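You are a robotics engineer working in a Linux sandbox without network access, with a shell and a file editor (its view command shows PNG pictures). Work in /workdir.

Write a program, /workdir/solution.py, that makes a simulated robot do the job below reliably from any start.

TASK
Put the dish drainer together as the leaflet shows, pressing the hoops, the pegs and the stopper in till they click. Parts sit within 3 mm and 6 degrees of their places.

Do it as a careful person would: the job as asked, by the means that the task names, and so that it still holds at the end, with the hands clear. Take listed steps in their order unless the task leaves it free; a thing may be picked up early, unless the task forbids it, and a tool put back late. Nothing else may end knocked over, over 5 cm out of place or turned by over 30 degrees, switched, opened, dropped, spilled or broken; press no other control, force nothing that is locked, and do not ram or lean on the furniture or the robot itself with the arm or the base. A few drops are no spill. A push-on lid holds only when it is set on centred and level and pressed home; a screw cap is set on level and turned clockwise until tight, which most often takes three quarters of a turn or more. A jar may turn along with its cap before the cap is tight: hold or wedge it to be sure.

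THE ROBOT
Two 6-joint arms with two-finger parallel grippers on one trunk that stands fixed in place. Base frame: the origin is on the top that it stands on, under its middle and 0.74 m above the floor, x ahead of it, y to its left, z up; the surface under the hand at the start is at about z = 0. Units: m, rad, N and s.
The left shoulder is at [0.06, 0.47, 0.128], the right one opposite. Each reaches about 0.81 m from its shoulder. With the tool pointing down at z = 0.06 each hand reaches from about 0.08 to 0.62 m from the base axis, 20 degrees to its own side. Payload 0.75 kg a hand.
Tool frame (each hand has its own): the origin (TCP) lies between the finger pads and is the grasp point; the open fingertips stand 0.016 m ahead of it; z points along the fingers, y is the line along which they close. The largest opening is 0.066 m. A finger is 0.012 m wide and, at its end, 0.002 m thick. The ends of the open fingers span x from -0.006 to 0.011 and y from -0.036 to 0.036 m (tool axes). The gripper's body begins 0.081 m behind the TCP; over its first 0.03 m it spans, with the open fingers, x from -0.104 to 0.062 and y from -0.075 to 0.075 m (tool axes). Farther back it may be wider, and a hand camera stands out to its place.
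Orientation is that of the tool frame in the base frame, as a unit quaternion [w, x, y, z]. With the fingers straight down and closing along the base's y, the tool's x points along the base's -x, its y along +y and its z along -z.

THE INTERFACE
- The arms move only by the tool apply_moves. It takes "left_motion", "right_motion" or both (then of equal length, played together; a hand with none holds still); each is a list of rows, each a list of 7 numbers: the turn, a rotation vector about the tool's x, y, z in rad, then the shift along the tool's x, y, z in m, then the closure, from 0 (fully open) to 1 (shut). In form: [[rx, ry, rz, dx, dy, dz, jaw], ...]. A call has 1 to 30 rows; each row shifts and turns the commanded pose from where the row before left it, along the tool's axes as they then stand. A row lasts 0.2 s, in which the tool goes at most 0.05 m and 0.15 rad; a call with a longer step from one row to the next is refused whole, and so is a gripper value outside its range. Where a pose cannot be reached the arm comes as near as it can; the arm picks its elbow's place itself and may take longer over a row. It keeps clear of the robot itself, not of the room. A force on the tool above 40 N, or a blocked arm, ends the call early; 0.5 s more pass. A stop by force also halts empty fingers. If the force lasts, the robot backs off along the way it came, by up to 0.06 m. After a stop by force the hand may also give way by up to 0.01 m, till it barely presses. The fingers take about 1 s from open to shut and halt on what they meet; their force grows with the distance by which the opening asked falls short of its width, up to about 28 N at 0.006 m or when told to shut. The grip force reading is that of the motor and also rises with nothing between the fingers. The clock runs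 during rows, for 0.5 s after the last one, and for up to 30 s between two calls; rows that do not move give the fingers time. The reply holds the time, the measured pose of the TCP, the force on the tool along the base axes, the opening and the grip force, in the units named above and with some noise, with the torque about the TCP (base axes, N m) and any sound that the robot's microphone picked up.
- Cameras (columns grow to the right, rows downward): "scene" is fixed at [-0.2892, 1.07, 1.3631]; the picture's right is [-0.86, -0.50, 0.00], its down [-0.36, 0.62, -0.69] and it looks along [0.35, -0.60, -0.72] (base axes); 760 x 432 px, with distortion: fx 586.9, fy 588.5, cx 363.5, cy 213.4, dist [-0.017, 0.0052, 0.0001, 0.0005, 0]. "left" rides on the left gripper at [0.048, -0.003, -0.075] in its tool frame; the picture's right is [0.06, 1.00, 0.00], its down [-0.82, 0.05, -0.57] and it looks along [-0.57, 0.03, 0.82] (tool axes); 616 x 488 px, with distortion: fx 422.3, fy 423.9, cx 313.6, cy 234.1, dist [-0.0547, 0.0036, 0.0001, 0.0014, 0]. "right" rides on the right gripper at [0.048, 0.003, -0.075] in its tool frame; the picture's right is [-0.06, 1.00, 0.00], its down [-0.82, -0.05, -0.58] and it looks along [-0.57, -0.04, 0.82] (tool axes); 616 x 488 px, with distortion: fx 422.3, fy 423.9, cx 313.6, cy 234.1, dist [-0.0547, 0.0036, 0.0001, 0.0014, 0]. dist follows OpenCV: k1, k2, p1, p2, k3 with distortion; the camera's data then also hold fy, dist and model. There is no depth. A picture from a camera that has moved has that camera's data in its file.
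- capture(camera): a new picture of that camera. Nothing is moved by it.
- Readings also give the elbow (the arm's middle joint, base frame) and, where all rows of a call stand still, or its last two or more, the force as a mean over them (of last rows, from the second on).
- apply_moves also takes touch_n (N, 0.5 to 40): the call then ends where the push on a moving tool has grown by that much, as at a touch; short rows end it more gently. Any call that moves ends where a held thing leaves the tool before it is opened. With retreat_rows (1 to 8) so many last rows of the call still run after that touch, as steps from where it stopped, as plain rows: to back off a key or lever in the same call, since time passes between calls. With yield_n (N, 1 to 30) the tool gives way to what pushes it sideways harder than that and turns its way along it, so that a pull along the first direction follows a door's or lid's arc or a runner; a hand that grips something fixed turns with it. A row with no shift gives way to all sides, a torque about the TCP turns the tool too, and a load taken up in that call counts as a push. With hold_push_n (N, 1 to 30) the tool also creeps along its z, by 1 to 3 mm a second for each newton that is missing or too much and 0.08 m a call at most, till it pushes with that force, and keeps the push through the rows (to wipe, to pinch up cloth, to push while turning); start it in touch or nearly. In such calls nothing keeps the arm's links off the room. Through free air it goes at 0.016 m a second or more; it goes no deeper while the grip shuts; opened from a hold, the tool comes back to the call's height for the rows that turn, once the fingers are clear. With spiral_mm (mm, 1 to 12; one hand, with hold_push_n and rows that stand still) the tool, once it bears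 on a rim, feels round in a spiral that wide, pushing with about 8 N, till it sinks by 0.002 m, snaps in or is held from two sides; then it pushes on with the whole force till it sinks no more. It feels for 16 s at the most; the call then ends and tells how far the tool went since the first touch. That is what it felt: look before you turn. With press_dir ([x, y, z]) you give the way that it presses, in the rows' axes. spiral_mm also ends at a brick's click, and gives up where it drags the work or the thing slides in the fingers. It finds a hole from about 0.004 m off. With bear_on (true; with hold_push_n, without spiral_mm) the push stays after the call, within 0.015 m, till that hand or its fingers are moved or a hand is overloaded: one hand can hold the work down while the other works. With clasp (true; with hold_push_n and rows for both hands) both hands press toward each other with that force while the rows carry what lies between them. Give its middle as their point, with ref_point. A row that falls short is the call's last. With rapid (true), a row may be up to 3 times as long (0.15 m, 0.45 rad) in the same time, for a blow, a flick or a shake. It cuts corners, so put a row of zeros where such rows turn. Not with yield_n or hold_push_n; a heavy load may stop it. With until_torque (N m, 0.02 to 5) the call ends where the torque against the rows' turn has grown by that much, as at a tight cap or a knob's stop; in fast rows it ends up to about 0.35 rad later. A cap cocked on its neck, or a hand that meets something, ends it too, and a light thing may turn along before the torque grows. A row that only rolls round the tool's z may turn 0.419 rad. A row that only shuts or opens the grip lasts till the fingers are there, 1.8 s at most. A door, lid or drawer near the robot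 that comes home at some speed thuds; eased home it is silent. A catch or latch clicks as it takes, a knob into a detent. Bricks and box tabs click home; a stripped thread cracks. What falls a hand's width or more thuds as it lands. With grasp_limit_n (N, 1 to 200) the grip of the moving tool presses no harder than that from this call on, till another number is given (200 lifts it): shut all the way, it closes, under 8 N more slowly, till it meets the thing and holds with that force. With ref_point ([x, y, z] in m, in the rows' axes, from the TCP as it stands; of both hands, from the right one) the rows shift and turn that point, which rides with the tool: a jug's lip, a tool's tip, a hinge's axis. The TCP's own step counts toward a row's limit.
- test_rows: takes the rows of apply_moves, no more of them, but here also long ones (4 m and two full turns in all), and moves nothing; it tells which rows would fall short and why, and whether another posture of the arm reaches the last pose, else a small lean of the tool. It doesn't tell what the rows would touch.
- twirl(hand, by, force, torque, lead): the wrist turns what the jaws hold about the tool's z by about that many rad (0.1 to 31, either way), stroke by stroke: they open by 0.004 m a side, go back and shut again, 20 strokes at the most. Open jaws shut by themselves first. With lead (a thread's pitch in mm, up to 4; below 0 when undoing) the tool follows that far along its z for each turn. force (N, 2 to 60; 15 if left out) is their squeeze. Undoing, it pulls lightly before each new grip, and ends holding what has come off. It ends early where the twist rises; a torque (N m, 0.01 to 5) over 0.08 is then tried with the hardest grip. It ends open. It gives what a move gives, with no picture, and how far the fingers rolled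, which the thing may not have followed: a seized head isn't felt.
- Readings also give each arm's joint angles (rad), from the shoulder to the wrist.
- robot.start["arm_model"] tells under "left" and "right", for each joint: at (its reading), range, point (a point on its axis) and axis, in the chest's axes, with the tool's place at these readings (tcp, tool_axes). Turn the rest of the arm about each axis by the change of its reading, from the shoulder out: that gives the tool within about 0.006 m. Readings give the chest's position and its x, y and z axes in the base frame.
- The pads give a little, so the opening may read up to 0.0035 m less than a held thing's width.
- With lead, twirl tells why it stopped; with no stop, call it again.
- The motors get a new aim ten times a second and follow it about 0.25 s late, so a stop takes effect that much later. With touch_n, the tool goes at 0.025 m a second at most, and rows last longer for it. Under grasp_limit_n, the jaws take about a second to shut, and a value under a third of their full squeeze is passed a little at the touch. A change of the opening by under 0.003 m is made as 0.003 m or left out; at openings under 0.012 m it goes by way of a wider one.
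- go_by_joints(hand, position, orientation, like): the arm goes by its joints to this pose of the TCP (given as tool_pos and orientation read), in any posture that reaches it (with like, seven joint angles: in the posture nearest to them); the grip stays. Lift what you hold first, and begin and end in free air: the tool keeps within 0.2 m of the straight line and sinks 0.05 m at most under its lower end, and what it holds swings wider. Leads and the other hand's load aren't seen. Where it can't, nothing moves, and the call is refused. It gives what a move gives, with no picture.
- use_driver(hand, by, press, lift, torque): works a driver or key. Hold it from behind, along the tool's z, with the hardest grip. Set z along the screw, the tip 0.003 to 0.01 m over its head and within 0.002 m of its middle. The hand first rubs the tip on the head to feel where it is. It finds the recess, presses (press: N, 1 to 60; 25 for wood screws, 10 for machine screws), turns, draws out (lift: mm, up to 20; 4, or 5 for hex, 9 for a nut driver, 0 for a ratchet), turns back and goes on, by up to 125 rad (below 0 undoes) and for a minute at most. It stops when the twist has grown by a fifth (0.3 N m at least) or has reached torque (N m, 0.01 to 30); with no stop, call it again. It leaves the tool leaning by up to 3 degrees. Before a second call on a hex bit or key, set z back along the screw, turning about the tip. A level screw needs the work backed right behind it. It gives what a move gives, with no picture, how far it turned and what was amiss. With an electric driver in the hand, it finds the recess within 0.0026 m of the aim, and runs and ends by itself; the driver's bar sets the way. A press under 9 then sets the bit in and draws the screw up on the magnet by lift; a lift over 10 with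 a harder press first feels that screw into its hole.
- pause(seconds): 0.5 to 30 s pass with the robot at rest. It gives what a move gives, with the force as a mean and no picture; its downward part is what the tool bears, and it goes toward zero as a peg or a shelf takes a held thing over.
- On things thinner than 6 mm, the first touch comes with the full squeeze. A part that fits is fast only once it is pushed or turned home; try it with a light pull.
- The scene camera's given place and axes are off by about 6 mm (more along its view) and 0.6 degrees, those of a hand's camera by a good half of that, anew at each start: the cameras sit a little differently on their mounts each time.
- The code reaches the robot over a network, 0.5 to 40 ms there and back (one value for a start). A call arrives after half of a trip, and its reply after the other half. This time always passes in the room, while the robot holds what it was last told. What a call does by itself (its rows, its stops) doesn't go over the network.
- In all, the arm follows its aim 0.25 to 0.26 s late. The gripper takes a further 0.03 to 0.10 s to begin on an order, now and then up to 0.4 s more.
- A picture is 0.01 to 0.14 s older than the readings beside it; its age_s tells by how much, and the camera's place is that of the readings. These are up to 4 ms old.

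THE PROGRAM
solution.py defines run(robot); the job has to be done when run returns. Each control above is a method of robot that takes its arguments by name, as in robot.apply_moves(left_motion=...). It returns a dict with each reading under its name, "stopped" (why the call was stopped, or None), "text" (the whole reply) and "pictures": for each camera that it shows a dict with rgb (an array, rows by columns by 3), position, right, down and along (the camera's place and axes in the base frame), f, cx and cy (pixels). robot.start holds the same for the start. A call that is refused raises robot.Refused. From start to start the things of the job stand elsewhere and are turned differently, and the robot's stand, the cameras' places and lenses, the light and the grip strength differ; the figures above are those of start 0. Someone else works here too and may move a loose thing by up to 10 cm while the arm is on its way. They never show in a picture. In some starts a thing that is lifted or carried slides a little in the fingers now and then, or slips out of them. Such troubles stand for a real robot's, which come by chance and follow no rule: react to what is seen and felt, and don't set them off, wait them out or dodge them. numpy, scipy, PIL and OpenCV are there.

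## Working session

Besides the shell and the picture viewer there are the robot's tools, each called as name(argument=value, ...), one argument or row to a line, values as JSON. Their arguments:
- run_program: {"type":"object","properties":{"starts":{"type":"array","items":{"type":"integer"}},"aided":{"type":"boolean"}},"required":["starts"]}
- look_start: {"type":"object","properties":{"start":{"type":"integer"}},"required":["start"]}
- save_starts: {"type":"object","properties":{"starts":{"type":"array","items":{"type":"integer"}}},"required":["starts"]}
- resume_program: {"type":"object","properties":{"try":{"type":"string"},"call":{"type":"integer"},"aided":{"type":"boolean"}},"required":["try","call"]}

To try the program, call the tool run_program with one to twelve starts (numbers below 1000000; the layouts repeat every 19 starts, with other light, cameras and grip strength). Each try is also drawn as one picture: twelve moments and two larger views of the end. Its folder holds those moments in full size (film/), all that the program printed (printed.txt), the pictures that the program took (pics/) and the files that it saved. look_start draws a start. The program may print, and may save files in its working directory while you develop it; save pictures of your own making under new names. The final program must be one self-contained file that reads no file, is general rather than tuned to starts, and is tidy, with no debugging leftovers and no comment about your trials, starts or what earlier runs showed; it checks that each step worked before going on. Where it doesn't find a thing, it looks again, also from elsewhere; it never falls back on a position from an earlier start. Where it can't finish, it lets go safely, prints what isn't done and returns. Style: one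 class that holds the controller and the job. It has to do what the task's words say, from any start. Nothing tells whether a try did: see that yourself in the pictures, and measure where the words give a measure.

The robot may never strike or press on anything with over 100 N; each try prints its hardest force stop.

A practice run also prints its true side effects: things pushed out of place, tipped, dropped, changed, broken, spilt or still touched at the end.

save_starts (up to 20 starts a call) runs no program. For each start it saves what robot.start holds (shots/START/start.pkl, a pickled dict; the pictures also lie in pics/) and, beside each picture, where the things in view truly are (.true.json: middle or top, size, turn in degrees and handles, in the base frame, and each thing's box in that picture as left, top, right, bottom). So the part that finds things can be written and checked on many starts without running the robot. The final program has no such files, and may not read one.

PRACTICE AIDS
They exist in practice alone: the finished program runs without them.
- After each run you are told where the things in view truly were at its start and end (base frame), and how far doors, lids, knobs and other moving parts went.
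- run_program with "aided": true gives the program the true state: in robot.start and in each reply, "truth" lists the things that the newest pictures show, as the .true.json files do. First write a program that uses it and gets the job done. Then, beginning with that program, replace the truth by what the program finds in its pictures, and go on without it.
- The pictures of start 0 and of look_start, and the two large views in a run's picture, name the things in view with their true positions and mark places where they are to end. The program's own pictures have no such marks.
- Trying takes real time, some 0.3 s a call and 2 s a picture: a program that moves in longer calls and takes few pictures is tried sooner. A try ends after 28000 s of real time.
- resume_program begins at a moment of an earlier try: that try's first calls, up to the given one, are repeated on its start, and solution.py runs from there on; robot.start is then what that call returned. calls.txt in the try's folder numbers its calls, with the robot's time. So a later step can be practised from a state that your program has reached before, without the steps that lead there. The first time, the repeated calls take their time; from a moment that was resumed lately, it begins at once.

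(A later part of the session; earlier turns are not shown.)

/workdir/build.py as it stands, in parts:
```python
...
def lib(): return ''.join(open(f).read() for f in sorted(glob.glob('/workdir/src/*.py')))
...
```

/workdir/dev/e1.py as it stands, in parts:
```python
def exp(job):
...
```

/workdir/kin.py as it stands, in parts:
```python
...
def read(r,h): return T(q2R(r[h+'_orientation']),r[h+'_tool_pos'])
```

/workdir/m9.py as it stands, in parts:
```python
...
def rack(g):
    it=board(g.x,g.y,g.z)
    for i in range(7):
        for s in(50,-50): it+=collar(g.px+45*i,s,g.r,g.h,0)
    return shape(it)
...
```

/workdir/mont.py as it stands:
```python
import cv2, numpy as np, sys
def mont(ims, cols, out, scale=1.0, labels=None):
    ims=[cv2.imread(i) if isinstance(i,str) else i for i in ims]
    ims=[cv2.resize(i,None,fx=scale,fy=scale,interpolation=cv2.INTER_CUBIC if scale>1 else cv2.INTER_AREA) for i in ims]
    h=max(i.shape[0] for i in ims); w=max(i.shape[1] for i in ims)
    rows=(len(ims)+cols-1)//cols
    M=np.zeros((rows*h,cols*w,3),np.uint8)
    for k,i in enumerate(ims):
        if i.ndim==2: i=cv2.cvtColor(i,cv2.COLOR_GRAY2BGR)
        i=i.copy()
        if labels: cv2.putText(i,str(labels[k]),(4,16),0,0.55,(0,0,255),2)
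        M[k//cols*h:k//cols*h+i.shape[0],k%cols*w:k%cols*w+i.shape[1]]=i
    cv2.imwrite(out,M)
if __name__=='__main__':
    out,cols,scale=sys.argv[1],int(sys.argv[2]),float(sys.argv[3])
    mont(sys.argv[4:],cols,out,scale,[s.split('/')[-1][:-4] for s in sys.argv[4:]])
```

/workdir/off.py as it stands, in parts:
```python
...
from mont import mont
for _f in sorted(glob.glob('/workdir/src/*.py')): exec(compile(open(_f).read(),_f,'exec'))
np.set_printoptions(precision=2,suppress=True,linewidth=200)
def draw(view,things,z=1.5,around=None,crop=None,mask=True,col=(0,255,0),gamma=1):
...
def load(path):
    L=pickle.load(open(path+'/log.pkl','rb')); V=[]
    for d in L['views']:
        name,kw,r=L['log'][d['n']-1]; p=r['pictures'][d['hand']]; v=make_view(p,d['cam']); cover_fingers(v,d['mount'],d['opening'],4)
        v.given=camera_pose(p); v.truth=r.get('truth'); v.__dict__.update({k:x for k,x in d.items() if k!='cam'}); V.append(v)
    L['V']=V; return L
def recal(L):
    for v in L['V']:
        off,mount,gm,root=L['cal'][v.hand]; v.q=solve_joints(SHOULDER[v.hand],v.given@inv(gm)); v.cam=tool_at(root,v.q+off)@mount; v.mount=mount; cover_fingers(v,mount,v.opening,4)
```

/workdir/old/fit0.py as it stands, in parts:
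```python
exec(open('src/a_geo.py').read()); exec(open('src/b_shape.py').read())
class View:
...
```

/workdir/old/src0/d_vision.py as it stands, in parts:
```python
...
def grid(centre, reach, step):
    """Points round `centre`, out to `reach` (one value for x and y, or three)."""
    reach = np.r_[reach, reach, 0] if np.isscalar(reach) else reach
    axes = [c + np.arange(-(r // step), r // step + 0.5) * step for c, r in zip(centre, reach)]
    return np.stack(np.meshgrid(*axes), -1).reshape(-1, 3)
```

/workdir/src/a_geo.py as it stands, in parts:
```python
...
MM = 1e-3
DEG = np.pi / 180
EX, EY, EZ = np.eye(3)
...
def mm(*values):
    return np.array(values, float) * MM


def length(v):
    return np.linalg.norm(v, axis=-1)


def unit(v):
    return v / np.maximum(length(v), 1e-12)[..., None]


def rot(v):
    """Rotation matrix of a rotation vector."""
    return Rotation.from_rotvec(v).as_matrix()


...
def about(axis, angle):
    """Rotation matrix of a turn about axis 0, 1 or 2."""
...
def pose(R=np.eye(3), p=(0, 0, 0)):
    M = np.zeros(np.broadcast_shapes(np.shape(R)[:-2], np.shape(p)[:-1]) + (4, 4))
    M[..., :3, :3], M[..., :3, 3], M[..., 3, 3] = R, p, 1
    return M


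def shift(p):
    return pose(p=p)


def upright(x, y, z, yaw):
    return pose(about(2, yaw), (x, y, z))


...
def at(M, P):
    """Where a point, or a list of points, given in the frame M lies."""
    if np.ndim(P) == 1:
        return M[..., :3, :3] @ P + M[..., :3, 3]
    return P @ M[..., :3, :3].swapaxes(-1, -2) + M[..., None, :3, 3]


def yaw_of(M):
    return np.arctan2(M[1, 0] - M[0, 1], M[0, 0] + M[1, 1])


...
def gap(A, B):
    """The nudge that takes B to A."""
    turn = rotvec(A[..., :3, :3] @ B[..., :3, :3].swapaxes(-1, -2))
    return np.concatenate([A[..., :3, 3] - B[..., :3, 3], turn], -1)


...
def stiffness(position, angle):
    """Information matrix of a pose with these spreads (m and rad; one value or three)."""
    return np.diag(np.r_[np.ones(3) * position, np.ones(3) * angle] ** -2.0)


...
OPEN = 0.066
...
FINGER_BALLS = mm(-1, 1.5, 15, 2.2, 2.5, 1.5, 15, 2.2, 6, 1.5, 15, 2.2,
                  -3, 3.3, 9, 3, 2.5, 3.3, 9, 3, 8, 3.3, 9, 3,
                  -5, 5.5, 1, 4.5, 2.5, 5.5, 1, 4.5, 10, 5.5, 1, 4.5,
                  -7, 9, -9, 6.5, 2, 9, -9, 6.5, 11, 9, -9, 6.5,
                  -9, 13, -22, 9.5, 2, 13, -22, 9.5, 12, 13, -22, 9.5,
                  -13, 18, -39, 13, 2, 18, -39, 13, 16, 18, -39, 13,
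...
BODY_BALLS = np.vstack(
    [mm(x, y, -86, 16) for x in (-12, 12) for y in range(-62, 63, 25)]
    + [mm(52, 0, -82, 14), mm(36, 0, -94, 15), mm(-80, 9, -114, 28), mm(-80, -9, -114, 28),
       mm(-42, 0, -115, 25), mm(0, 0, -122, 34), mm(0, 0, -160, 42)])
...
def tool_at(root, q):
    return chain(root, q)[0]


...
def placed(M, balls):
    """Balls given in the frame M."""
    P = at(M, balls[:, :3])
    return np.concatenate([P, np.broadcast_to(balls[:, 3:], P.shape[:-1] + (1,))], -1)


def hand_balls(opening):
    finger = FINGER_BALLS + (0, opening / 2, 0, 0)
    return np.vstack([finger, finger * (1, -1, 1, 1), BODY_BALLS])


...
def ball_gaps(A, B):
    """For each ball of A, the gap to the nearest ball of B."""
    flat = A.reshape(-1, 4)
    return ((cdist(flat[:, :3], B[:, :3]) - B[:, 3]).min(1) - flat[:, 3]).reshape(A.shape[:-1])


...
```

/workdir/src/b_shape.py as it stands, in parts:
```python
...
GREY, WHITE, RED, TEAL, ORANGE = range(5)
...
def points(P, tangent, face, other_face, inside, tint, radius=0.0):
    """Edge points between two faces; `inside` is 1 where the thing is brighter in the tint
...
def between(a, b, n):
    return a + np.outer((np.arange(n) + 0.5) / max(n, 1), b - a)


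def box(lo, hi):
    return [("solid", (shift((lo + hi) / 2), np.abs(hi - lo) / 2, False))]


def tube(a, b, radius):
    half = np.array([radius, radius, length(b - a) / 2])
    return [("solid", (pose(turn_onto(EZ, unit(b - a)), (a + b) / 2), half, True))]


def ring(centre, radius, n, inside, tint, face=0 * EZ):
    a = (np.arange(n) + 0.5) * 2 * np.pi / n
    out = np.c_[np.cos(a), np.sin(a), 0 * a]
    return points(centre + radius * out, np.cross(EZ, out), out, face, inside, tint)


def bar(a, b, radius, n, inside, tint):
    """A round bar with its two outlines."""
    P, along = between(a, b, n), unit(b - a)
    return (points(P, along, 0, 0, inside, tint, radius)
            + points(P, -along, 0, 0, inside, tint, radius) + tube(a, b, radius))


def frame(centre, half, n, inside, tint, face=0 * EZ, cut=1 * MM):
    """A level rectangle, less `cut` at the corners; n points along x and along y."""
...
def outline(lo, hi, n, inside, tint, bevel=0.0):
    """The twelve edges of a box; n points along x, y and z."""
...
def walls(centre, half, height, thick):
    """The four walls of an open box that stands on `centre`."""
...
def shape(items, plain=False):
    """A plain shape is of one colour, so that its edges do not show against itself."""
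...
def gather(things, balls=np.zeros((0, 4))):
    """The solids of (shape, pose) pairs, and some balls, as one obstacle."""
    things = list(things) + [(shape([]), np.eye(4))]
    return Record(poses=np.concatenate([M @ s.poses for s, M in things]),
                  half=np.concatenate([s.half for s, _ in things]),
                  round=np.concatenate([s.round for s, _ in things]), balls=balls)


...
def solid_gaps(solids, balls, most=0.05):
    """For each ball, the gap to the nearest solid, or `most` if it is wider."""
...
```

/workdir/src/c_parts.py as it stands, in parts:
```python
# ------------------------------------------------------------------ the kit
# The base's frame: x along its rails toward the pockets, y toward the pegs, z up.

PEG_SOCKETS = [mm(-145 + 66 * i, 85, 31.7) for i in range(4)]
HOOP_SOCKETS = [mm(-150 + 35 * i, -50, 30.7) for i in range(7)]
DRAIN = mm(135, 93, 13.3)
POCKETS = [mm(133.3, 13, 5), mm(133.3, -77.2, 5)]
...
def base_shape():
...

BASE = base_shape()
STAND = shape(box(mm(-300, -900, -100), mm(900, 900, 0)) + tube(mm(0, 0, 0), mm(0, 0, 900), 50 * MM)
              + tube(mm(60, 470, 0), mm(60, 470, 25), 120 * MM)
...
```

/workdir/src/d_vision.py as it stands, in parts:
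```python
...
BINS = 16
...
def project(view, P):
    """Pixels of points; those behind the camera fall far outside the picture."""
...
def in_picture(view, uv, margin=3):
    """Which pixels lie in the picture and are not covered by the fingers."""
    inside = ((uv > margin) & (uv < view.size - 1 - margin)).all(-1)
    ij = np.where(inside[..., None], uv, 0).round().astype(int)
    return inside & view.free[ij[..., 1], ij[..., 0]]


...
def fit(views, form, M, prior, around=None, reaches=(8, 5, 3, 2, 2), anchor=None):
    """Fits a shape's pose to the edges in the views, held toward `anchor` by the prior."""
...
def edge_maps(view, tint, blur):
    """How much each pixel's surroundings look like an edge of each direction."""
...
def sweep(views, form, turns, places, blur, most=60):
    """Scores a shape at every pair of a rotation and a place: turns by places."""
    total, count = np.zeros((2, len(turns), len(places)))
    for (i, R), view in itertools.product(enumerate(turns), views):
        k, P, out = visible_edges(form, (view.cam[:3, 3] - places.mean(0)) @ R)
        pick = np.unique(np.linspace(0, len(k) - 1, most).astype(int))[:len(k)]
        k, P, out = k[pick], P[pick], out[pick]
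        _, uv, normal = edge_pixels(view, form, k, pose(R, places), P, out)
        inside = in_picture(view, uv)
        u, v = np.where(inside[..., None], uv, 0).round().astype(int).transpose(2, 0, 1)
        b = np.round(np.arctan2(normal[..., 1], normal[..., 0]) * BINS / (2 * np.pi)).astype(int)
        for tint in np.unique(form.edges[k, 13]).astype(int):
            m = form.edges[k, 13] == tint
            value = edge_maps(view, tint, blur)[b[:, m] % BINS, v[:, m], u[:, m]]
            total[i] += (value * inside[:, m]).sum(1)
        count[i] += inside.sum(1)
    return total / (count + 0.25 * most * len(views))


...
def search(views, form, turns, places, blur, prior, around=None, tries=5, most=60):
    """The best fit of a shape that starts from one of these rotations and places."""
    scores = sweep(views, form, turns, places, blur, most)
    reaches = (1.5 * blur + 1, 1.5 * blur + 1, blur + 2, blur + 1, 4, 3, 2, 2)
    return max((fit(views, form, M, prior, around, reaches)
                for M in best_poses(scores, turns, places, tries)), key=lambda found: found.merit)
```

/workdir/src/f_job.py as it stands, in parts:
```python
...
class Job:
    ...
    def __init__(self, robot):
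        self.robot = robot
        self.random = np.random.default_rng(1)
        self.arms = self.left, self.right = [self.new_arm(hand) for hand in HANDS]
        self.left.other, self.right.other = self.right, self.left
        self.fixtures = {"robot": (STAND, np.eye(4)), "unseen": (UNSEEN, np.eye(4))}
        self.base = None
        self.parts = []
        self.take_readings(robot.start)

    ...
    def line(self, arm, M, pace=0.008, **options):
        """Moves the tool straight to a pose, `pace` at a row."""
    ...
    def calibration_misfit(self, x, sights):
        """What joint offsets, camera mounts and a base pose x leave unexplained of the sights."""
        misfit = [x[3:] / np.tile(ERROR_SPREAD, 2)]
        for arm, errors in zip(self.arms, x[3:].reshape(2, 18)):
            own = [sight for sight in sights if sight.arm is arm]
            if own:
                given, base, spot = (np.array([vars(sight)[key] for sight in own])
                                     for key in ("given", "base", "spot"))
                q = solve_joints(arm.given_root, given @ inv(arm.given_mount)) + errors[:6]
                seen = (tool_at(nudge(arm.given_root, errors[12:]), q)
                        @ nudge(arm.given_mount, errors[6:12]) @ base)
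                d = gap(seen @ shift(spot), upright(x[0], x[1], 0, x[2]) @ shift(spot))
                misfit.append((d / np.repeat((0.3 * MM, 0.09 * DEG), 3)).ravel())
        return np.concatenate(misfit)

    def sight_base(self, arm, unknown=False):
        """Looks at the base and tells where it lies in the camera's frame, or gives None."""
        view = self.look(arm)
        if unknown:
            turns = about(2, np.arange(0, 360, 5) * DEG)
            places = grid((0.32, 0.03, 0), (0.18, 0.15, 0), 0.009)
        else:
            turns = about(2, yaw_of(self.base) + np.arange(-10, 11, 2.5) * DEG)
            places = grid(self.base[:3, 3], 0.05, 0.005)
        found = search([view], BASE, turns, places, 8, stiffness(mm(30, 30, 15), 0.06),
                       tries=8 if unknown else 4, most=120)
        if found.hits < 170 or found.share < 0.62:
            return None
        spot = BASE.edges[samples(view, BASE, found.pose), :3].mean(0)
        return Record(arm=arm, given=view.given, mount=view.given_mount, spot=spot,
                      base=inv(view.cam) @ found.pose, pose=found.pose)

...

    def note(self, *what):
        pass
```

View /workdir/v/a.png

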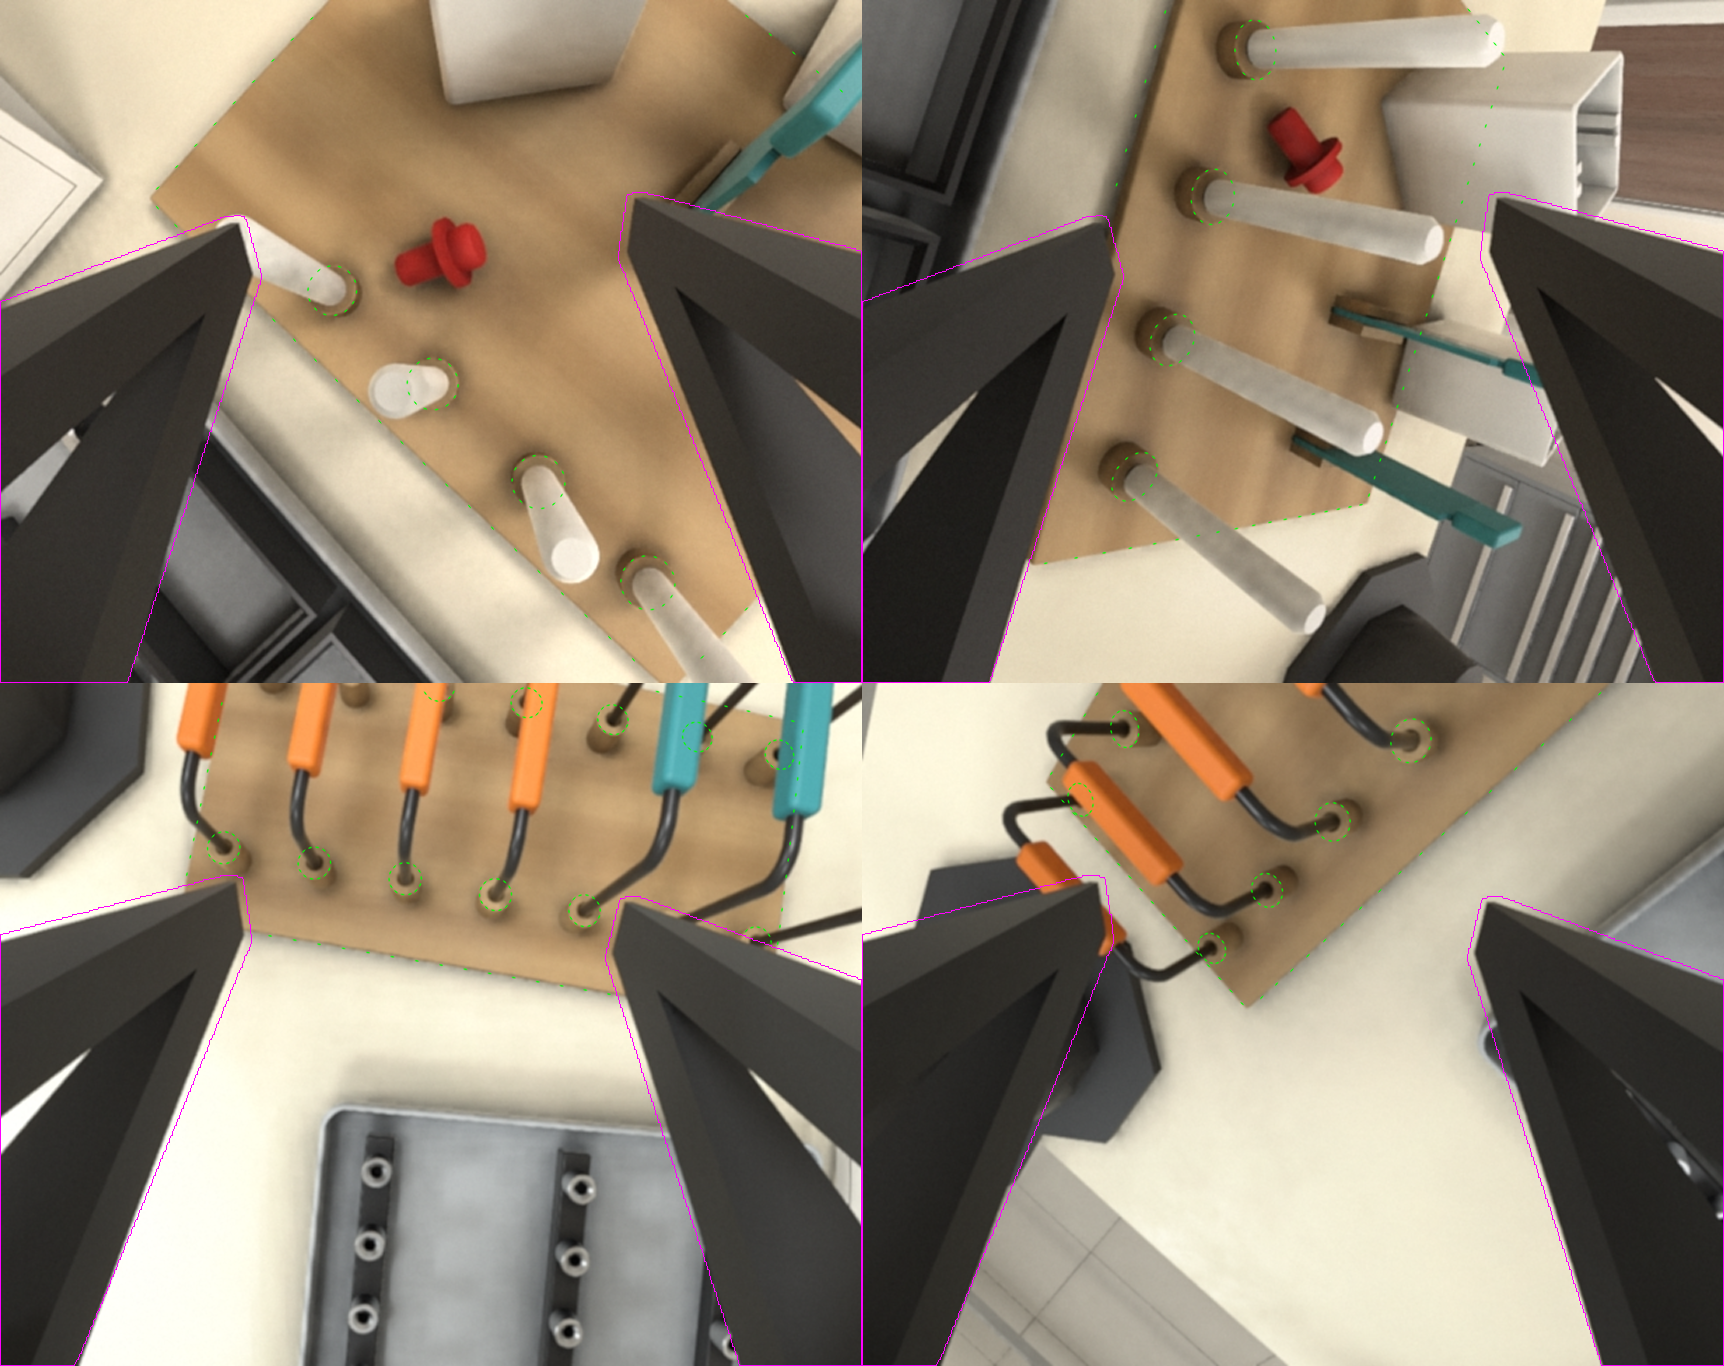

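```bash
cd /workdir && python3 - <<'E'
s=open('src/c_parts.py').read()
head=s[:s.index('BASE = base_shape()')]
head=head.replace('''# The base's frame: x along its rails toward the pockets, y toward the pegs, z up.
''','''# The base's frame: x along its rails toward the pockets, y toward the pegs, z up; its origin
# lies BASE_LEVEL over the table. A part's frame lies in its middle, with z up when it is seated.

BASE_LEVEL = 2 * MM''')
tail='''def drum(low, high, radius, n, m, inside, tint):
    """An upright cylinder with n points on each side and m round each end."""
    low, high = mm(0, 0, low), mm(0, 0, high)
    return (bar(low + mm(0, 0, 0.3), high - mm(0, 0, 0.3), radius * MM, n, inside, tint)
            + ring(low, radius * MM, m, inside, tint, -EZ)
            + ring(high, radius * MM, m, inside, tint, EZ))


def block(lo, hi, n, inside, tint, bevel=0.0):
    return box(lo, hi) + outline(lo, hi, n, inside, tint, bevel)


def peg_shape():
    return shape(drum(-38, 49.5, 6.55, 18, 12, 1, WHITE) + drum(49.5, 52.5, 4.7, 0, 8, 1, WHITE)
                 + drum(-52.5, -38, 3.9, 3, 8, 1, WHITE), plain=True)


def hoop_shape(height, tint):
    top, turn = height / 2 - 6, np.linspace(0, np.pi / 2, 5)
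    items = block(mm(-6, -27.2, top - 6), mm(6, 27.2, top + 6), (3, 10, 3), 1, tint, 0.45 * MM)
    for side in (1, -1):
        corner = mm(0, 36, top - 14) + 14 * MM * np.c_[0 * turn, np.cos(turn), np.sin(turn)]
        wire = np.vstack([mm(0, 50, -height / 2), corner, mm(0, 27.2, top)]) * (1, side, 1)
        for a, b in zip(wire, wire[1:]):
            items += bar(a, b, 2.68 * MM, int(length(b - a) / 0.005), -1, GREY)
    return shape(items, plain=True)


def holder_shape():
    half, rim = mm(27, 36), mm(0, 0, 47.5)
    items = walls(-rim, half, 95 * MM, 3 * MM) + box(mm(-27, -36, -47.5), mm(27, 36, -44.5))
    items += outline(np.r_[-half, 0] - rim, np.r_[half, 0] + rim, (8, 10, 12), 0, WHITE, 0.55 * MM)
    items += frame(rim, half - 3 * MM, (8, 10), -1, GREY, cut=3 * MM)
    for x, y in itertools.product((22, -22), (5.15, -5.15)):
        items += box(mm(x - 2, y - 2.85, -44.5), mm(x + 2, y + 2.85, 47.5))
        items += frame(rim + mm(x, y, 0), mm(2, 2.85), (1, 2), 1, GREY)
    return shape(items)


def divider_shape():
    return shape(block(mm(-23.3, -1.6, -57), mm(23.3, 1.6, 33.2), (8, 1, 16), 1, TEAL, 0.1 * MM)
                 + block(mm(-14.5, -4, 35), mm(14.5, 4, 57), (8, 2, 6), 1, TEAL, 0.4 * MM),
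                 plain=True)


def stopper_shape():
    return shape(drum(-15.5, -6.8, 8.75, 3, 16, 1, RED) + drum(-6.8, -3.6, 13.7, 1, 28, 1, RED)
                 + drum(-3.6, 17, 6.85, 6, 16, 1, RED), plain=True)


def board_shape(half, collars, radius, height, more=()):
    items = block(np.r_[-half, 0], np.r_[half, BOARD_TOP], (24, 18, 0), -1, WHITE)
    for x, y in collars:
        items += tube(mm(x, y, 9), mm(x, y, height), radius * MM)
        items += ring(mm(x, y, height), radius * MM, 6, 1, GREY)
    return shape(items + list(more))


def leaflet_shape():
    """The leaning leaflet with the space behind it; its frame lies at the middle of its foot."""
    lean, items = pose(about(1, 28.8 * DEG), mm(0, 0, 3)), []
    corners = at(lean, mm(0, -210, 0, 0, 210, 0, 0, 210, 300, 0, -210, 300).reshape(-1, 3))
    for a, b in zip(corners, np.roll(corners, -1, 0)):
        items += points(between(a, b, 30), unit(b - a), np.cross(unit(b - a), lean[:3, 0]), 0, 0, WHITE)
    return shape(items + [("solid", (lean @ shift(mm(40, 0, 150)), mm(40, 210, 150), False))]
                 + box(mm(165, -900, 0), mm(400, 900, 900)))


BOARD_TOP = 8.7 * MM
BASE = base_shape()
LEAFLET = leaflet_shape()
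TRAY = board_shape(mm(150, 115), [(x, 88) for x in range(-110, 56, 55)], 10, 21,
                   box(mm(-107, -55, 9), mm(-93, -15, 24)) + box(mm(-37, -55, 9), mm(-23, -15, 24)))
RACK = board_shape(mm(160, 85), itertools.product(range(-135, 136, 45), (50, -50)), 8, 31)
'''+s[s.index('STAND = shape('):]
open('src/c_parts.py','w').write(head+tail)
s=open('src/a_geo.py').read()
s=s.replace('''    P = at(M, balls[:, :3])
    return np.concatenate([P, np.broadcast_to(balls[:, 3:], P.shape[:-1] + (1,))], -1)


def hand_balls(opening):
    finger = FINGER_BALLS + (0, opening / 2, 0, 0)
    return np.vstack([finger, finger * (1, -1, 1, 1), BODY_BALLS])
''','''    P = at(M, balls[..., :3])
    return np.concatenate([P, np.broadcast_to(balls[..., 3:], P.shape[:-1] + (1,))], -1)


def hand_balls(opening):
    sides = np.repeat((0.5, -0.5, 0), (len(FINGER_BALLS), len(FINGER_BALLS), len(BODY_BALLS)))
    return (np.vstack([FINGER_BALLS, FINGER_BALLS * (1, -1, 1, 1), BODY_BALLS])
            + np.multiply.outer(opening, np.outer(sides, (0, 1, 0, 0))))
''')
open('src/a_geo.py','w').write(s)
s=open('off.py').read()
s=s.replace("for _f in sorted(glob.glob('/workdir/src/*.py')): exec(compile(open(_f).read(),_f,'exec'))","open('/workdir/_lib.py','w').write(build.lib()); exec(compile(build.lib(),'/workdir/_lib.py','exec'))")
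s=s.replace("def recal(L):","def recal(L,dz=0):").replace("v.cam=tool_at(root,v.q+off)@mount","v.cam=shift(EZ*dz)@tool_at(root,v.q+off)@mount")
open('off.py','w').write(s)
E
cat > src/c_plus.py <<'E'


# ------------------------------------------------------------------ grips and seats

JAW_ROOM = 11 * MM
STAND_OFF = 0.055


def grips(width, spots, closing, approach, tilts, depths=(0,), cost=0.0, setting=0.0):
    """Ways to hold a part, in its frame: the pads close on a spot that lies `depth` (mm) ahead
    of the grasp point, with the approach tilted about the closing line. `setting` is what it
    costs more to seat the part by that grip."""
    found = []
    for spot, tilt, depth, side in itertools.product(spots, tilts, depths, (1, -1)):
        y, z = side * closing, rot(closing * tilt * DEG) @ approach
        tool = pose(np.c_[np.cross(y, z), y, z], mm(*spot) - z * depth * MM) @ shift(mm(-1.5, 0, 0))
        found.append((tool, width * MM, cost + 0.03 * abs(depth), setting))
    return found


def fill(form, radius):
    """Balls that fill a shape's solids."""
    balls = []
    for M, half in zip(form.poses, form.half):
        axes = [np.linspace(radius - h, h - radius, int(h / radius + 1.4)) if h > radius else [0]
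                for h in half]
        balls += [np.r_[at(M, np.array(p)), radius] for p in itertools.product(*axes)]
    return np.array(balls)


def part_kind(name, form, balls, symmetry, feet, ways):
    """`feet` are the points that enter the seat first."""
    tools, widths, costs, setting = (np.array(column) for column in zip(*ways))
    reaching = tools[:, None] @ shift(np.outer((0, -0.01, -0.025), EZ))
    hands = placed(reaching, hand_balls(widths + 5 * MM)[:, None])
    free = solid_gaps(form, hands).min((1, 2)) > 0.5 * MM
    return Record(name=name, form=form, balls=balls, feet=mm(*feet).reshape(-1, 3),
                  turns=pose(about(2, np.arange(symmetry) * 2 * np.pi / symmetry)),
                  tools=tools[free], widths=widths[free], costs=costs[free], setting=setting[free],
                  openings=np.minimum(widths[free] + JAW_ROOM, OPEN), passes={})


def peg_kind():
    form, tilts = peg_shape(), (0, 15, 30, 45, 60, 75, 90, 110, 135)
    return part_kind("peg", form, fill(form, 6.6 * MM), 18, (0, 0, -52.5),
                     grips(13, [(0, 0, 40)], EY, -EZ, tilts)
                     + grips(13, [(0, 0, 15), (0, 0, -10)], EY, -EZ, tilts[2:], (0,), 0.05, 0.1)
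                     + grips(13, [(0, 0, -28)], EY, -EZ, (60, 90, 120, 150), (0,), 0.1, np.inf)
                     + grips(13, [(0, 0, z) for z in (38, 10, -22)], EY, -EZ, range(45, 136, 15),
                             (10.5,), 0, 0.2))


def hoop_kind(name, height, tint):
    form, top, tilts = hoop_shape(height, tint), height / 2 - 6, range(-75, 76, 15)
    return part_kind(name, form, fill(form, 5 * MM), 2, (0, 50, -height / 2, 0, -50, -height / 2),
                     grips(12, [(0, 0, top)], EX, -EZ, tilts, (2,))
                     + grips(12, [(0, 19, top)], EX, -EZ, range(-90, 46, 15), (2,), 0.15, np.inf)
                     + grips(12, [(0, -19, top)], EX, -EZ, range(-45, 91, 15), (2,), 0.15, np.inf)
                     + grips(5.4, [(0, 50, 0)], EX, -EY, range(-30, 61, 30), (3,), 0.6, np.inf)
                     + grips(12, [(0, y, top) for y in (0, 18, -18)], EZ, EX, range(-45, 46, 15),
                             (11,), 0.1, np.inf))


def holder_kind():
    feet = [c for x in (27, -27) for y in (36, -36) for c in (x, y, -47.5)]
    solid = shape(box(mm(-27, -36, -47.5), mm(27, 36, 47.5)))
    return part_kind("holder", holder_shape(), fill(solid, 11 * MM), 2, feet,
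                     grips(54, [(0, 0, 28)], EX, -EZ, range(-75, 76, 15))
                     + grips(54, [(0, 20, 28), (0, 20, 0), (0, 20, -28)], EX, -EY,
                             range(-45, 76, 15), (0,), 0.15, 0.1)
                     + grips(3, [(0, 34.5, 38)], EY, -EZ, range(-45, 46, 15), (0, 6), 0.5, 0.2))


def divider_kind():
    form = divider_shape()
    return part_kind("divider", form, fill(form, 5 * MM), 2, (23.3, 0, -57, -23.3, 0, -57),
                     grips(8, [(0, 0, 47)], EY, -EZ, range(-75, 76, 15), (5,))
                     + grips(3.2, [(12, 0, z) for z in (12, -15, -42)], EY, -EX, range(-45, 46, 15),
                             (2,), 0.2, np.inf)
                     + grips(29, [(0, 0, 46)], EX, EY, range(-45, 46, 15), (12.5,), 0.1, np.inf))


def stopper_kind():
    return part_kind("stopper", stopper_shape(), mm(0, 0, -6, 15, 0, 0, 10, 10).reshape(-1, 4), 18,
                     (0, 0, -17),
                     grips(13.7, [(0, 0, 9)], EY, -EZ, range(0, 126, 15), (0, 4, 7, 10))
                     + grips(27.5, [(0, 0, -5)], EY, -EZ, range(0, 181, 15), (5, 10), 0.1, np.inf)
                     + grips(27.5, [(0, 0, -9)], EY, -EZ, range(60, 121, 15), (5, 10), 0.15, np.inf))


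PEG, HOLDER, DIVIDER, STOPPER = peg_kind(), holder_kind(), divider_kind(), stopper_kind()
LOW_HOOP, TALL_HOOP = hoop_kind("low hoop", 82, ORANGE), hoop_kind("tall hoop", 122, TEAL)

# Where parts wait on the tray and on the rack.
STANDS = {"tray": [(PEG, upright(*mm(x, 88, 61.5), 0)) for x in range(-110, 56, 55)]
          + [(DIVIDER, upright(*mm(x, -35, 66), 90 * DEG)) for x in (-100, -30)],
          "rack": [(kind, upright(*mm(x, 0, z), 0)) for x in range(-135, 136, 45)
                   for kind, z in ((LOW_HOOP, 50), (TALL_HOOP, 70))]}


def leaflet_steps():
    """The seats in the leaflet's order. A seat has a mouth, where the part's feet enter, and a
    depth by which they sink; a divider's seat lies in the frame of the holder that takes it."""
    def seat(kind, mouth, depth, clicks=True, host=None):
        return Record(kind=kind, depth=depth * MM, clicks=clicks, host=host, part=None, done=False,
                      place=shift(mouth - EZ * (kind.feet[0, 2] + depth * MM)))

    holders = [seat(HOLDER, floor + mm(0, 0, 31), 31, False) for floor in POCKETS]
    return ([[seat(STOPPER, DRAIN, 10)], [seat(PEG, top, 14) for top in PEG_SOCKETS],
             [seat(LOW_HOOP, top, 14) for top in HOOP_SOCKETS[3:]],
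             [seat(TALL_HOOP, top, 14) for top in HOOP_SOCKETS[:3]], holders,
             [seat(DIVIDER, mm(0, 0, 47.5), 92, False, holder) for holder in holders]])


def passing_costs(kind, tool, width):
    """For each turn of a part and each grip, what it costs the other hand to take the part that
    way from a hand at `tool`."""
    key = tool.round(4).tobytes()
    if key not in kind.passes:
        takers = kind.turns[:, None] @ kind.tools
        costs = np.full(takers.shape[:2], np.inf)
        t, g = np.nonzero(takers[..., :3, 2] @ tool[:3, 2] < np.cos(62 * DEG))
        giver = placed(tool, hand_balls(width + JAW_ROOM / 2))
        gaps = ball_gaps(placed(takers[t, g], hand_balls(kind.openings[g])), giver)
        fingers, body = np.split(gaps, [2 * len(FINGER_BALLS)], 1)
        gaps = np.minimum(fingers.min(1), body.min(1) - 6 * MM)
        costs[t, g] = np.where(gaps > 1.5 * MM, 1 + 0.8 * np.exp(-gaps / 0.006), np.inf)
        kind.passes[key] = costs + kind.costs
    return kind.passes[key]
E
cat > t5.py <<'E'
import time; t=time.time()
from off import *
print(time.time()-t)
for k in (PEG,LOW_HOOP,TALL_HOOP,HOLDER,DIVIDER,STOPPER):
    t=time.time(); P=np.array([passing_costs(k,T,w).min(0) for T,w in zip(k.tools,k.widths)])
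    print(k.name,len(k.tools),len(k.balls),len(k.form.edges),'pass ok %.2f'%np.isfinite(P).mean(),'%.1fs'%(time.time()-t), 'settable reachable by pass',np.isfinite(P[:,np.isfinite(k.setting)]).any(0).mean())
k=STOPPER
for T,w,c in list(zip(k.tools,k.widths,k.costs))[::2]: print(w,T[:3,3]/MM,round(np.arccos(-T[2,2])/DEG),round(c,2),np.isfinite(passing_costs(k,T,w)).any(0).sum())
E
python3 t5.py
```

```text
0.6421103477478027
peg 96 10 98 pass ok 0.46 3.1s settable reachable by pass 1.0
low hoop 112 48 132 pass ok 0.38 0.3s settable reachable by pass 1.0
tall hoop 112 56 164 pass ok 0.38 0.3s settable reachable by pass 1.0
holder 85 60 180 pass ok 0.62 0.1s settable reachable by pass 1.0
divider 75 72 164 pass ok 0.64 0.1s settable reachable by pass 1.0
stopper 111 2 140 pass ok 0.38 4.0s settable reachable by pass 1.0
0.0137 [ 1.5  0.  16. ] 0 0.21 48
0.0137 [ 1.5  0.  19. ] 0 0.3 48
0.0137 [ 3.26  0.   15.37] 15 0.21 54
0.0137 [ 4.04  0.   18.27] 15 0.3 55
0.0137 [ 4.8   0.   14.31] 30 0.21 56
0.0137 [ 6.3   0.   16.91] 30 0.3 57
0.0137 [ 3.89  0.   10.77] 45 0.12 60
0.0137 [ 3.89  0.   15.01] 45 0.21 59
0.0137 [ 6.01  0.   17.13] 45 0.3 60
0.0137 [4.21 0.   9.7 ] 60 0.12 53
0.0137 [ 6.81  0.   11.2 ] 60 0.21 63
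0.0137 [ 9.41  0.   12.7 ] 60 0.3 64
0.0137 [0.39 0.   7.55] 75 0.0 17
0.0137 [ 3.48  0.   11.48] 75 0.12 26
0.0137 [ 6.37  0.   12.26] 75 0.21 39
0.0137 [ 9.27  0.   13.04] 75 0.3 56
0.0137 [4.  0.  7.5] 90 0.12 14
0.0137 [10.   0.   7.5] 90 0.3 46
0.0137 [3.48 0.   6.52] 105 0.12 0
0.0137 [9.27 0.   4.96] 105 0.3 7
0.0275 [-1.5  0.   0. ] 0 0.25 44
0.0275 [-1.5  0.   5. ] 0 0.4 48
0.0275 [-0.15  0.    0.22] 15 0.25 40
0.0275 [1.14 0.   5.05] 15 0.4 43
0.0275 [1.2  0.   0.08] 30 0.25 36
0.0275 [3.7  0.   4.41] 30 0.4 35
0.0275 [ 2.47  0.   -0.4 ] 45 0.25 24
0.0275 [6.01 0.   3.13] 45 0.4 26
0.0275 [ 3.58  0.   -1.2 ] 60 0.25 14
0.0275 [7.91 0.   1.3 ] 60 0.4 20
0.0275 [ 4.44  0.   -2.26] 75 0.25 24
0.0275 [ 9.27  0.   -0.96] 75 0.4 24
0.0275 [ 5.   0.  -3.5] 90 0.25 25
0.0275 [10.   0.  -3.5] 90 0.4 33
0.0275 [ 5.22  0.   -4.85] 105 0.25 29
0.0275 [10.05  0.   -6.14] 105 0.4 31
0.0275 [ 5.08  0.   -6.2 ] 120 0.25 38
0.0275 [ 9.41  0.   -8.7 ] 120 0.4 40
0.0275 [ 4.6   0.   -7.47] 135 0.25 46
0.0275 [  8.13   0.   -11.01] 135 0.4 54
0.0275 [ 3.8   0.   -8.58] 150 0.25 65
0.0275 [  6.3    0.   -12.91] 150 0.4 70
0.0275 [ 2.74  0.   -9.44] 165 0.25 75
0.0275 [  4.04   0.   -14.27] 165 0.4 79
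0.0275 [  1.5   0.  -10. ] 180 0.25 76
0.0275 [  1.5   0.  -15. ] 180 0.4 83
0.0275 [ 3.58  0.   -5.2 ] 60 0.3 20
0.0275 [ 7.91  0.   -2.7 ] 60 0.45 27
0.0275 [ 4.44  0.   -6.26] 75 0.3 30
0.0275 [ 9.27  0.   -4.96] 75 0.45 36
0.0275 [ 5.   0.  -7.5] 90 0.3 34
0.0275 [10.   0.  -7.5] 90 0.45 42
0.0275 [ 5.22  0.   -8.85] 105 0.3 36
0.0275 [ 10.05   0.   -10.14] 105 0.45 43
0.0275 [  5.08   0.   -10.2 ] 120 0.3 42
0.0275 [  9.41   0.   -12.7 ] 120 0.45 49
```

```bash
cd /workdir && python3 - <<'E'
s=open('src/d_vision.py').read()
s=s.replace('''            value = edge_maps(view, tint, blur)[b[:, m] % BINS, v[:, m], u[:, m]]
''','''            maps = edge_maps(view, tint, blur)
            value = maps[b[:, m] % BINS, v[:, m], u[:, m]]
            if not form.edges[k[m], 12].any():
                value = np.maximum(value, maps[(b[:, m] + BINS // 2) % BINS, v[:, m], u[:, m]])
''')
s+='''

def coloured(views, tint, places, around):
    """For each place, the share of the views that show it in this colour."""
    yes, seen = np.zeros((2, len(places)))
    for view in views:
        uv = project(view, places)
        inside = in_picture(view, uv)
        r, g, b = np.log(view.smooth[tuple(uv[inside].round().astype(int).T[::-1])] + 8).T
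        tinted = {RED: r - g > 0.75, TEAL: g - r > 0.3,
                  ORANGE: (r - g > 0.38) & (g - b > 0.5) & (r > 5)}[tint]
        yes[inside] += tinted
        seen[inside] += 1
    return yes / (seen + 0.5)


def directions(step):
    """Rotations that take z evenly to all directions."""
    return np.concatenate([about(2, np.arange(0, 2 * np.pi, step / max(np.sin(tilt), 1e-3)))
                           @ about(1, tilt) for tilt in np.arange(0, np.pi + 1e-3, step)])
'''
open('src/d_vision.py','w').write(s)
s=open('src/f_job.py').read()
s=s.replace('upright(x[0], x[1], 0, x[2])','upright(x[0], x[1], BASE_LEVEL, x[2])').replace('places = grid((0.32, 0.03, 0), (0.18','places = grid((0.32, 0.03, BASE_LEVEL), (0.18')
s=s.replace('''
    def note(self, *what):
        pass
''','')
s=s.replace('''        self.parts = []
''','''        self.parts, self.steps = [], leaflet_steps()
''')
open('src/f_job.py','w').write(s)
E
cat > t6.py <<'E'
from pf import *
ims=[]
for run in ('runs/004_start0','runs/004_start6'):
    L=load(run); recal(L,.002); V={t:[v for v in L['V'] if v.tag==t][:3] for t in('tray','rack','leaflet','')}
    fx={}; parts=[]; flat=stiffness(mm(20,20,1.5),np.array([.3,.3,6])*DEG)
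    for name,form,c,turns in(('tray',TRAY,(.35,-.32,0),np.arange(0,360,5)),('rack',RACK,(.35,.37,0),np.arange(0,180,5))):
        t=time.time(); f=search(V[name],form,about(2,turns*DEG),grid(c,.12,.008),8,flat,most=70); print(name,f.hits,'%.2f'%f.share,f.pose[:3,3],yaw_of(f.pose)/DEG,time.time()-t); fx[name]=(form,f.pose)
        for kind,M in STANDS[name]:
            g=fit(V[name],kind.form,f.pose@M,stiffness(2*MM,2*DEG),gather([fx[name]]),(4,3,2,2)); print('  ',kind.name,g.hits,'%.2f'%g.share,gap(g.pose,f.pose@M)*np.r_[1e3,1e3,1e3,57,57,57])
            if g.share>.6: parts.append((kind.form,g.pose))
    t=time.time(); W=[v for v in L['V'] if v.tag==''][::3]
    f=search(W,LEAFLET,about(2,np.arange(-12,13,2)*DEG),grid((.53,.04,0),(.1,.12,0),.006),6,flat,most=120); print('leaflet',f.hits,'%.2f'%f.share,f.pose[:3,3],yaw_of(f.pose)/DEG,time.time()-t)
    for i in range(3):
        t=time.time(); places=grid((.37,-.32,.053),(.22,.2,0),.007); places=places[solid_gaps(gather(parts),np.c_[places,np.full(len(places),.024)])>0]
        f=search(V['tray'],HOLDER.form,about(2,np.arange(0,180,15)*DEG),places,8,stiffness(10*MM,12*DEG),gather(parts+list(fx.values())),tries=8); print('holder',f.hits,'%.2f'%f.share,f.pose[:3,3],f.pose[:3,2],time.time()-t)
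        if i<2: parts.append((HOLDER.form,f.pose))
    t=time.time(); places=grid((.37,-.32,.02),(.22,.2,.012),.004); c=coloured(V['tray'],RED,places,None); places=places[c>.8*c.max()]; print(len(places),c.max())
    f=search(V['tray'],STOPPER.form,directions(20*DEG),places,3,stiffness(5*MM,15*DEG),gather(parts+list(fx.values())),tries=8,most=30); print('stopper',f.hits,'%.2f'%f.share,f.pose[:3,3],f.pose[:3,2],time.time()-t); parts.append((STOPPER.form,f.pose))
    ims+=[draw(v,parts,1,gather(parts)) for v in V['tray']]
mont(ims,3,'v/a.png')
E
python3 t6.py
```

```text
tray 171 0.69 [ 0.37 -0.27 -0.  ] 1.020458547059875 4.308671236038208
   peg 129 0.90 [-0.03  0.01 -0.06 -0.15 -0.07  0.  ]
   peg 135 0.92 [ 0.29  0.05 -0.57 -0.11  0.01  0.  ]
   peg 141 0.96 [ 0.39 -0.06 -0.08  0.01 -0.1   0.  ]
   peg 88 0.96 [ 0.81 -0.05  0.26 -0.18  0.67 -0.  ]
   divider 71 0.89 [ 0.07 -0.15  1.26 -0.62 -0.14 -0.23]
   divider 147 0.94 [-0.38 -0.07  0.33 -0.    0.22  0.42]
rack 248 0.64 [0.35 0.41 0.  ] 172.75139898082602 2.6210970878601074
   low hoop 69 0.36 [-0.46  0.03  1.16  0.05  0.16 -0.35]
   tall hoop 230 0.87 [-0.74 -0.1   0.16 -0.06  0.22 -0.38]
   low hoop 90 0.37 [-0.3  -0.02 -0.09  0.53 -0.32 -0.18]
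   tall hoop 280 0.86 [-0.36 -0.07 -0.07  0.07  0.07 -0.2 ]
   low hoop 117 0.46 [ 0.09  0.04  3.57 -0.33  1.62 -0.13]
   tall hoop 324 0.95 [-0.33 -0.18 -0.01  0.06 -0.09 -0.12]
   low hoop 201 0.93 [-0.15 -0.08 -0.01 -0.02 -0.11 -0.02]
   tall hoop 100 0.33 [ 0.31  0.27  0.74 -1.06  1.33 -0.08]
   low hoop 150 0.90 [ 0.08  0.03 -0.42 -0.32 -0.07  0.01]
   tall hoop 83 0.34 [ 0.01  0.31  0.25 -2.13  0.66 -0.04]
   low hoop 103 0.91 [-0.07 -0.25  0.09  0.15 -0.    0.13]
   tall hoop 54 0.36 [ 0.35  0.7   0.24 -0.69  0.36  0.17]
   low hoop 123 0.91 [ 0.27 -0.39  0.37 -0.15 -0.51  0.09]
   tall hoop 64 0.41 [ 0.28  0.33 -0.03 -0.25  0.37  0.02]
leaflet 147 0.91 [0.54 0.07 0.  ] 0.9042153921868143 4.050441741943359
holder 99 0.85 [ 0.44 -0.31  0.06] [0.02 0.   1.  ] 2.1217710971832275
holder 17 0.45 [ 0.33 -0.4   0.05] [-0.   -0.03  1.  ] 1.9749345779418945
holder 39 0.22 [ 0.28 -0.14  0.06] [0.03 0.14 0.99] 1.8472249507904053
257 0.8571428571428571
stopper 132 0.99 [ 0.4  -0.22  0.02] [ 0.5   0.78 -0.38] 1.264533281326294
tray 171 0.74 [ 0.32 -0.32 -0.  ] 8.054833539548655 4.143324851989746
   peg 63 0.97 [-0.04  0.02 -0.13  0.26  0.    0.  ]
   peg 133 0.98 [0.12 0.02 0.15 0.17 0.06 0.  ]
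   peg 144 0.99 [ 0.18 -0.09  0.41  0.2   0.08  0.  ]
   peg 145 1.00 [ 0.06 -0.23  0.46  0.2   0.08  0.  ]
   divider 148 0.99 [-0.33 -0.01  0.83  0.02  0.14  0.28]
   divider 125 0.98 [-0.57 -0.3   0.51 -0.05  0.27  0.13]
rack 229 0.68 [0.34 0.39 0.  ] 4.787867239439567 2.4643006324768066
   low hoop 138 0.88 [ 0.16  0.18  0.19  0.33 -0.19 -0.16]
   tall hoop 60 0.32 [ 1.1   0.22 -0.    0.01 -0.57 -1.43]
   low hoop 153 0.84 [-0.15  0.02  0.64  0.51  0.31  0.04]
   tall hoop 89 0.35 [-0.98  0.42  1.44 -0.86 -0.41  0.97]
   low hoop 162 0.90 [ 0.12 -0.1   0.8  -0.05 -0.48 -0.14]
   tall hoop 79 0.32 [ 1.07 -0.68 -0.28 -0.33 -0.47 -1.61]
   low hoop 158 0.94 [-0.07 -0.03  0.09  0.15 -0.08  0.09]
   tall hoop 55 0.26 [-0.1   0.07 -0.85 -0.57 -0.38  0.08]
   low hoop 80 0.44 [ 0.38 -0.18  1.05 -0.21  0.38 -0.36]
   tall hoop 247 0.94 [-0.05 -0.05 -0.13 -0.12 -0.    0.04]
   low hoop 64 0.42 [ 0.84 -0.23  0.26 -0.37  0.15 -0.89]
   tall hoop 178 0.88 [ 0.07 -0.06 -0.28 -0.18 -0.11 -0.13]
   low hoop 46 0.35 [ 0.71 -0.16  0.67  0.    0.2  -0.69]
   tall hoop 154 0.90 [-0.01 -0.07 -0.15 -0.11  0.02 -0.09]
leaflet 139 0.99 [0.5  0.05 0.  ] -0.5854347100603028 3.7688233852386475
holder 119 0.88 [ 0.35 -0.33  0.06] [0.02 0.01 1.  ] 2.0439977645874023
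holder 92 0.89 [ 0.45 -0.3   0.06] [ 0. -0.  1.] 1.9799387454986572
holder 35 0.41 [ 0.3  -0.12  0.04] [ 0.   -0.13  0.99] 1.8069019317626953
208 0.8571428571428571
stopper 123 0.98 [ 0.44 -0.18  0.02] [-0.5   0.48 -0.72] 1.1240322589874268
```

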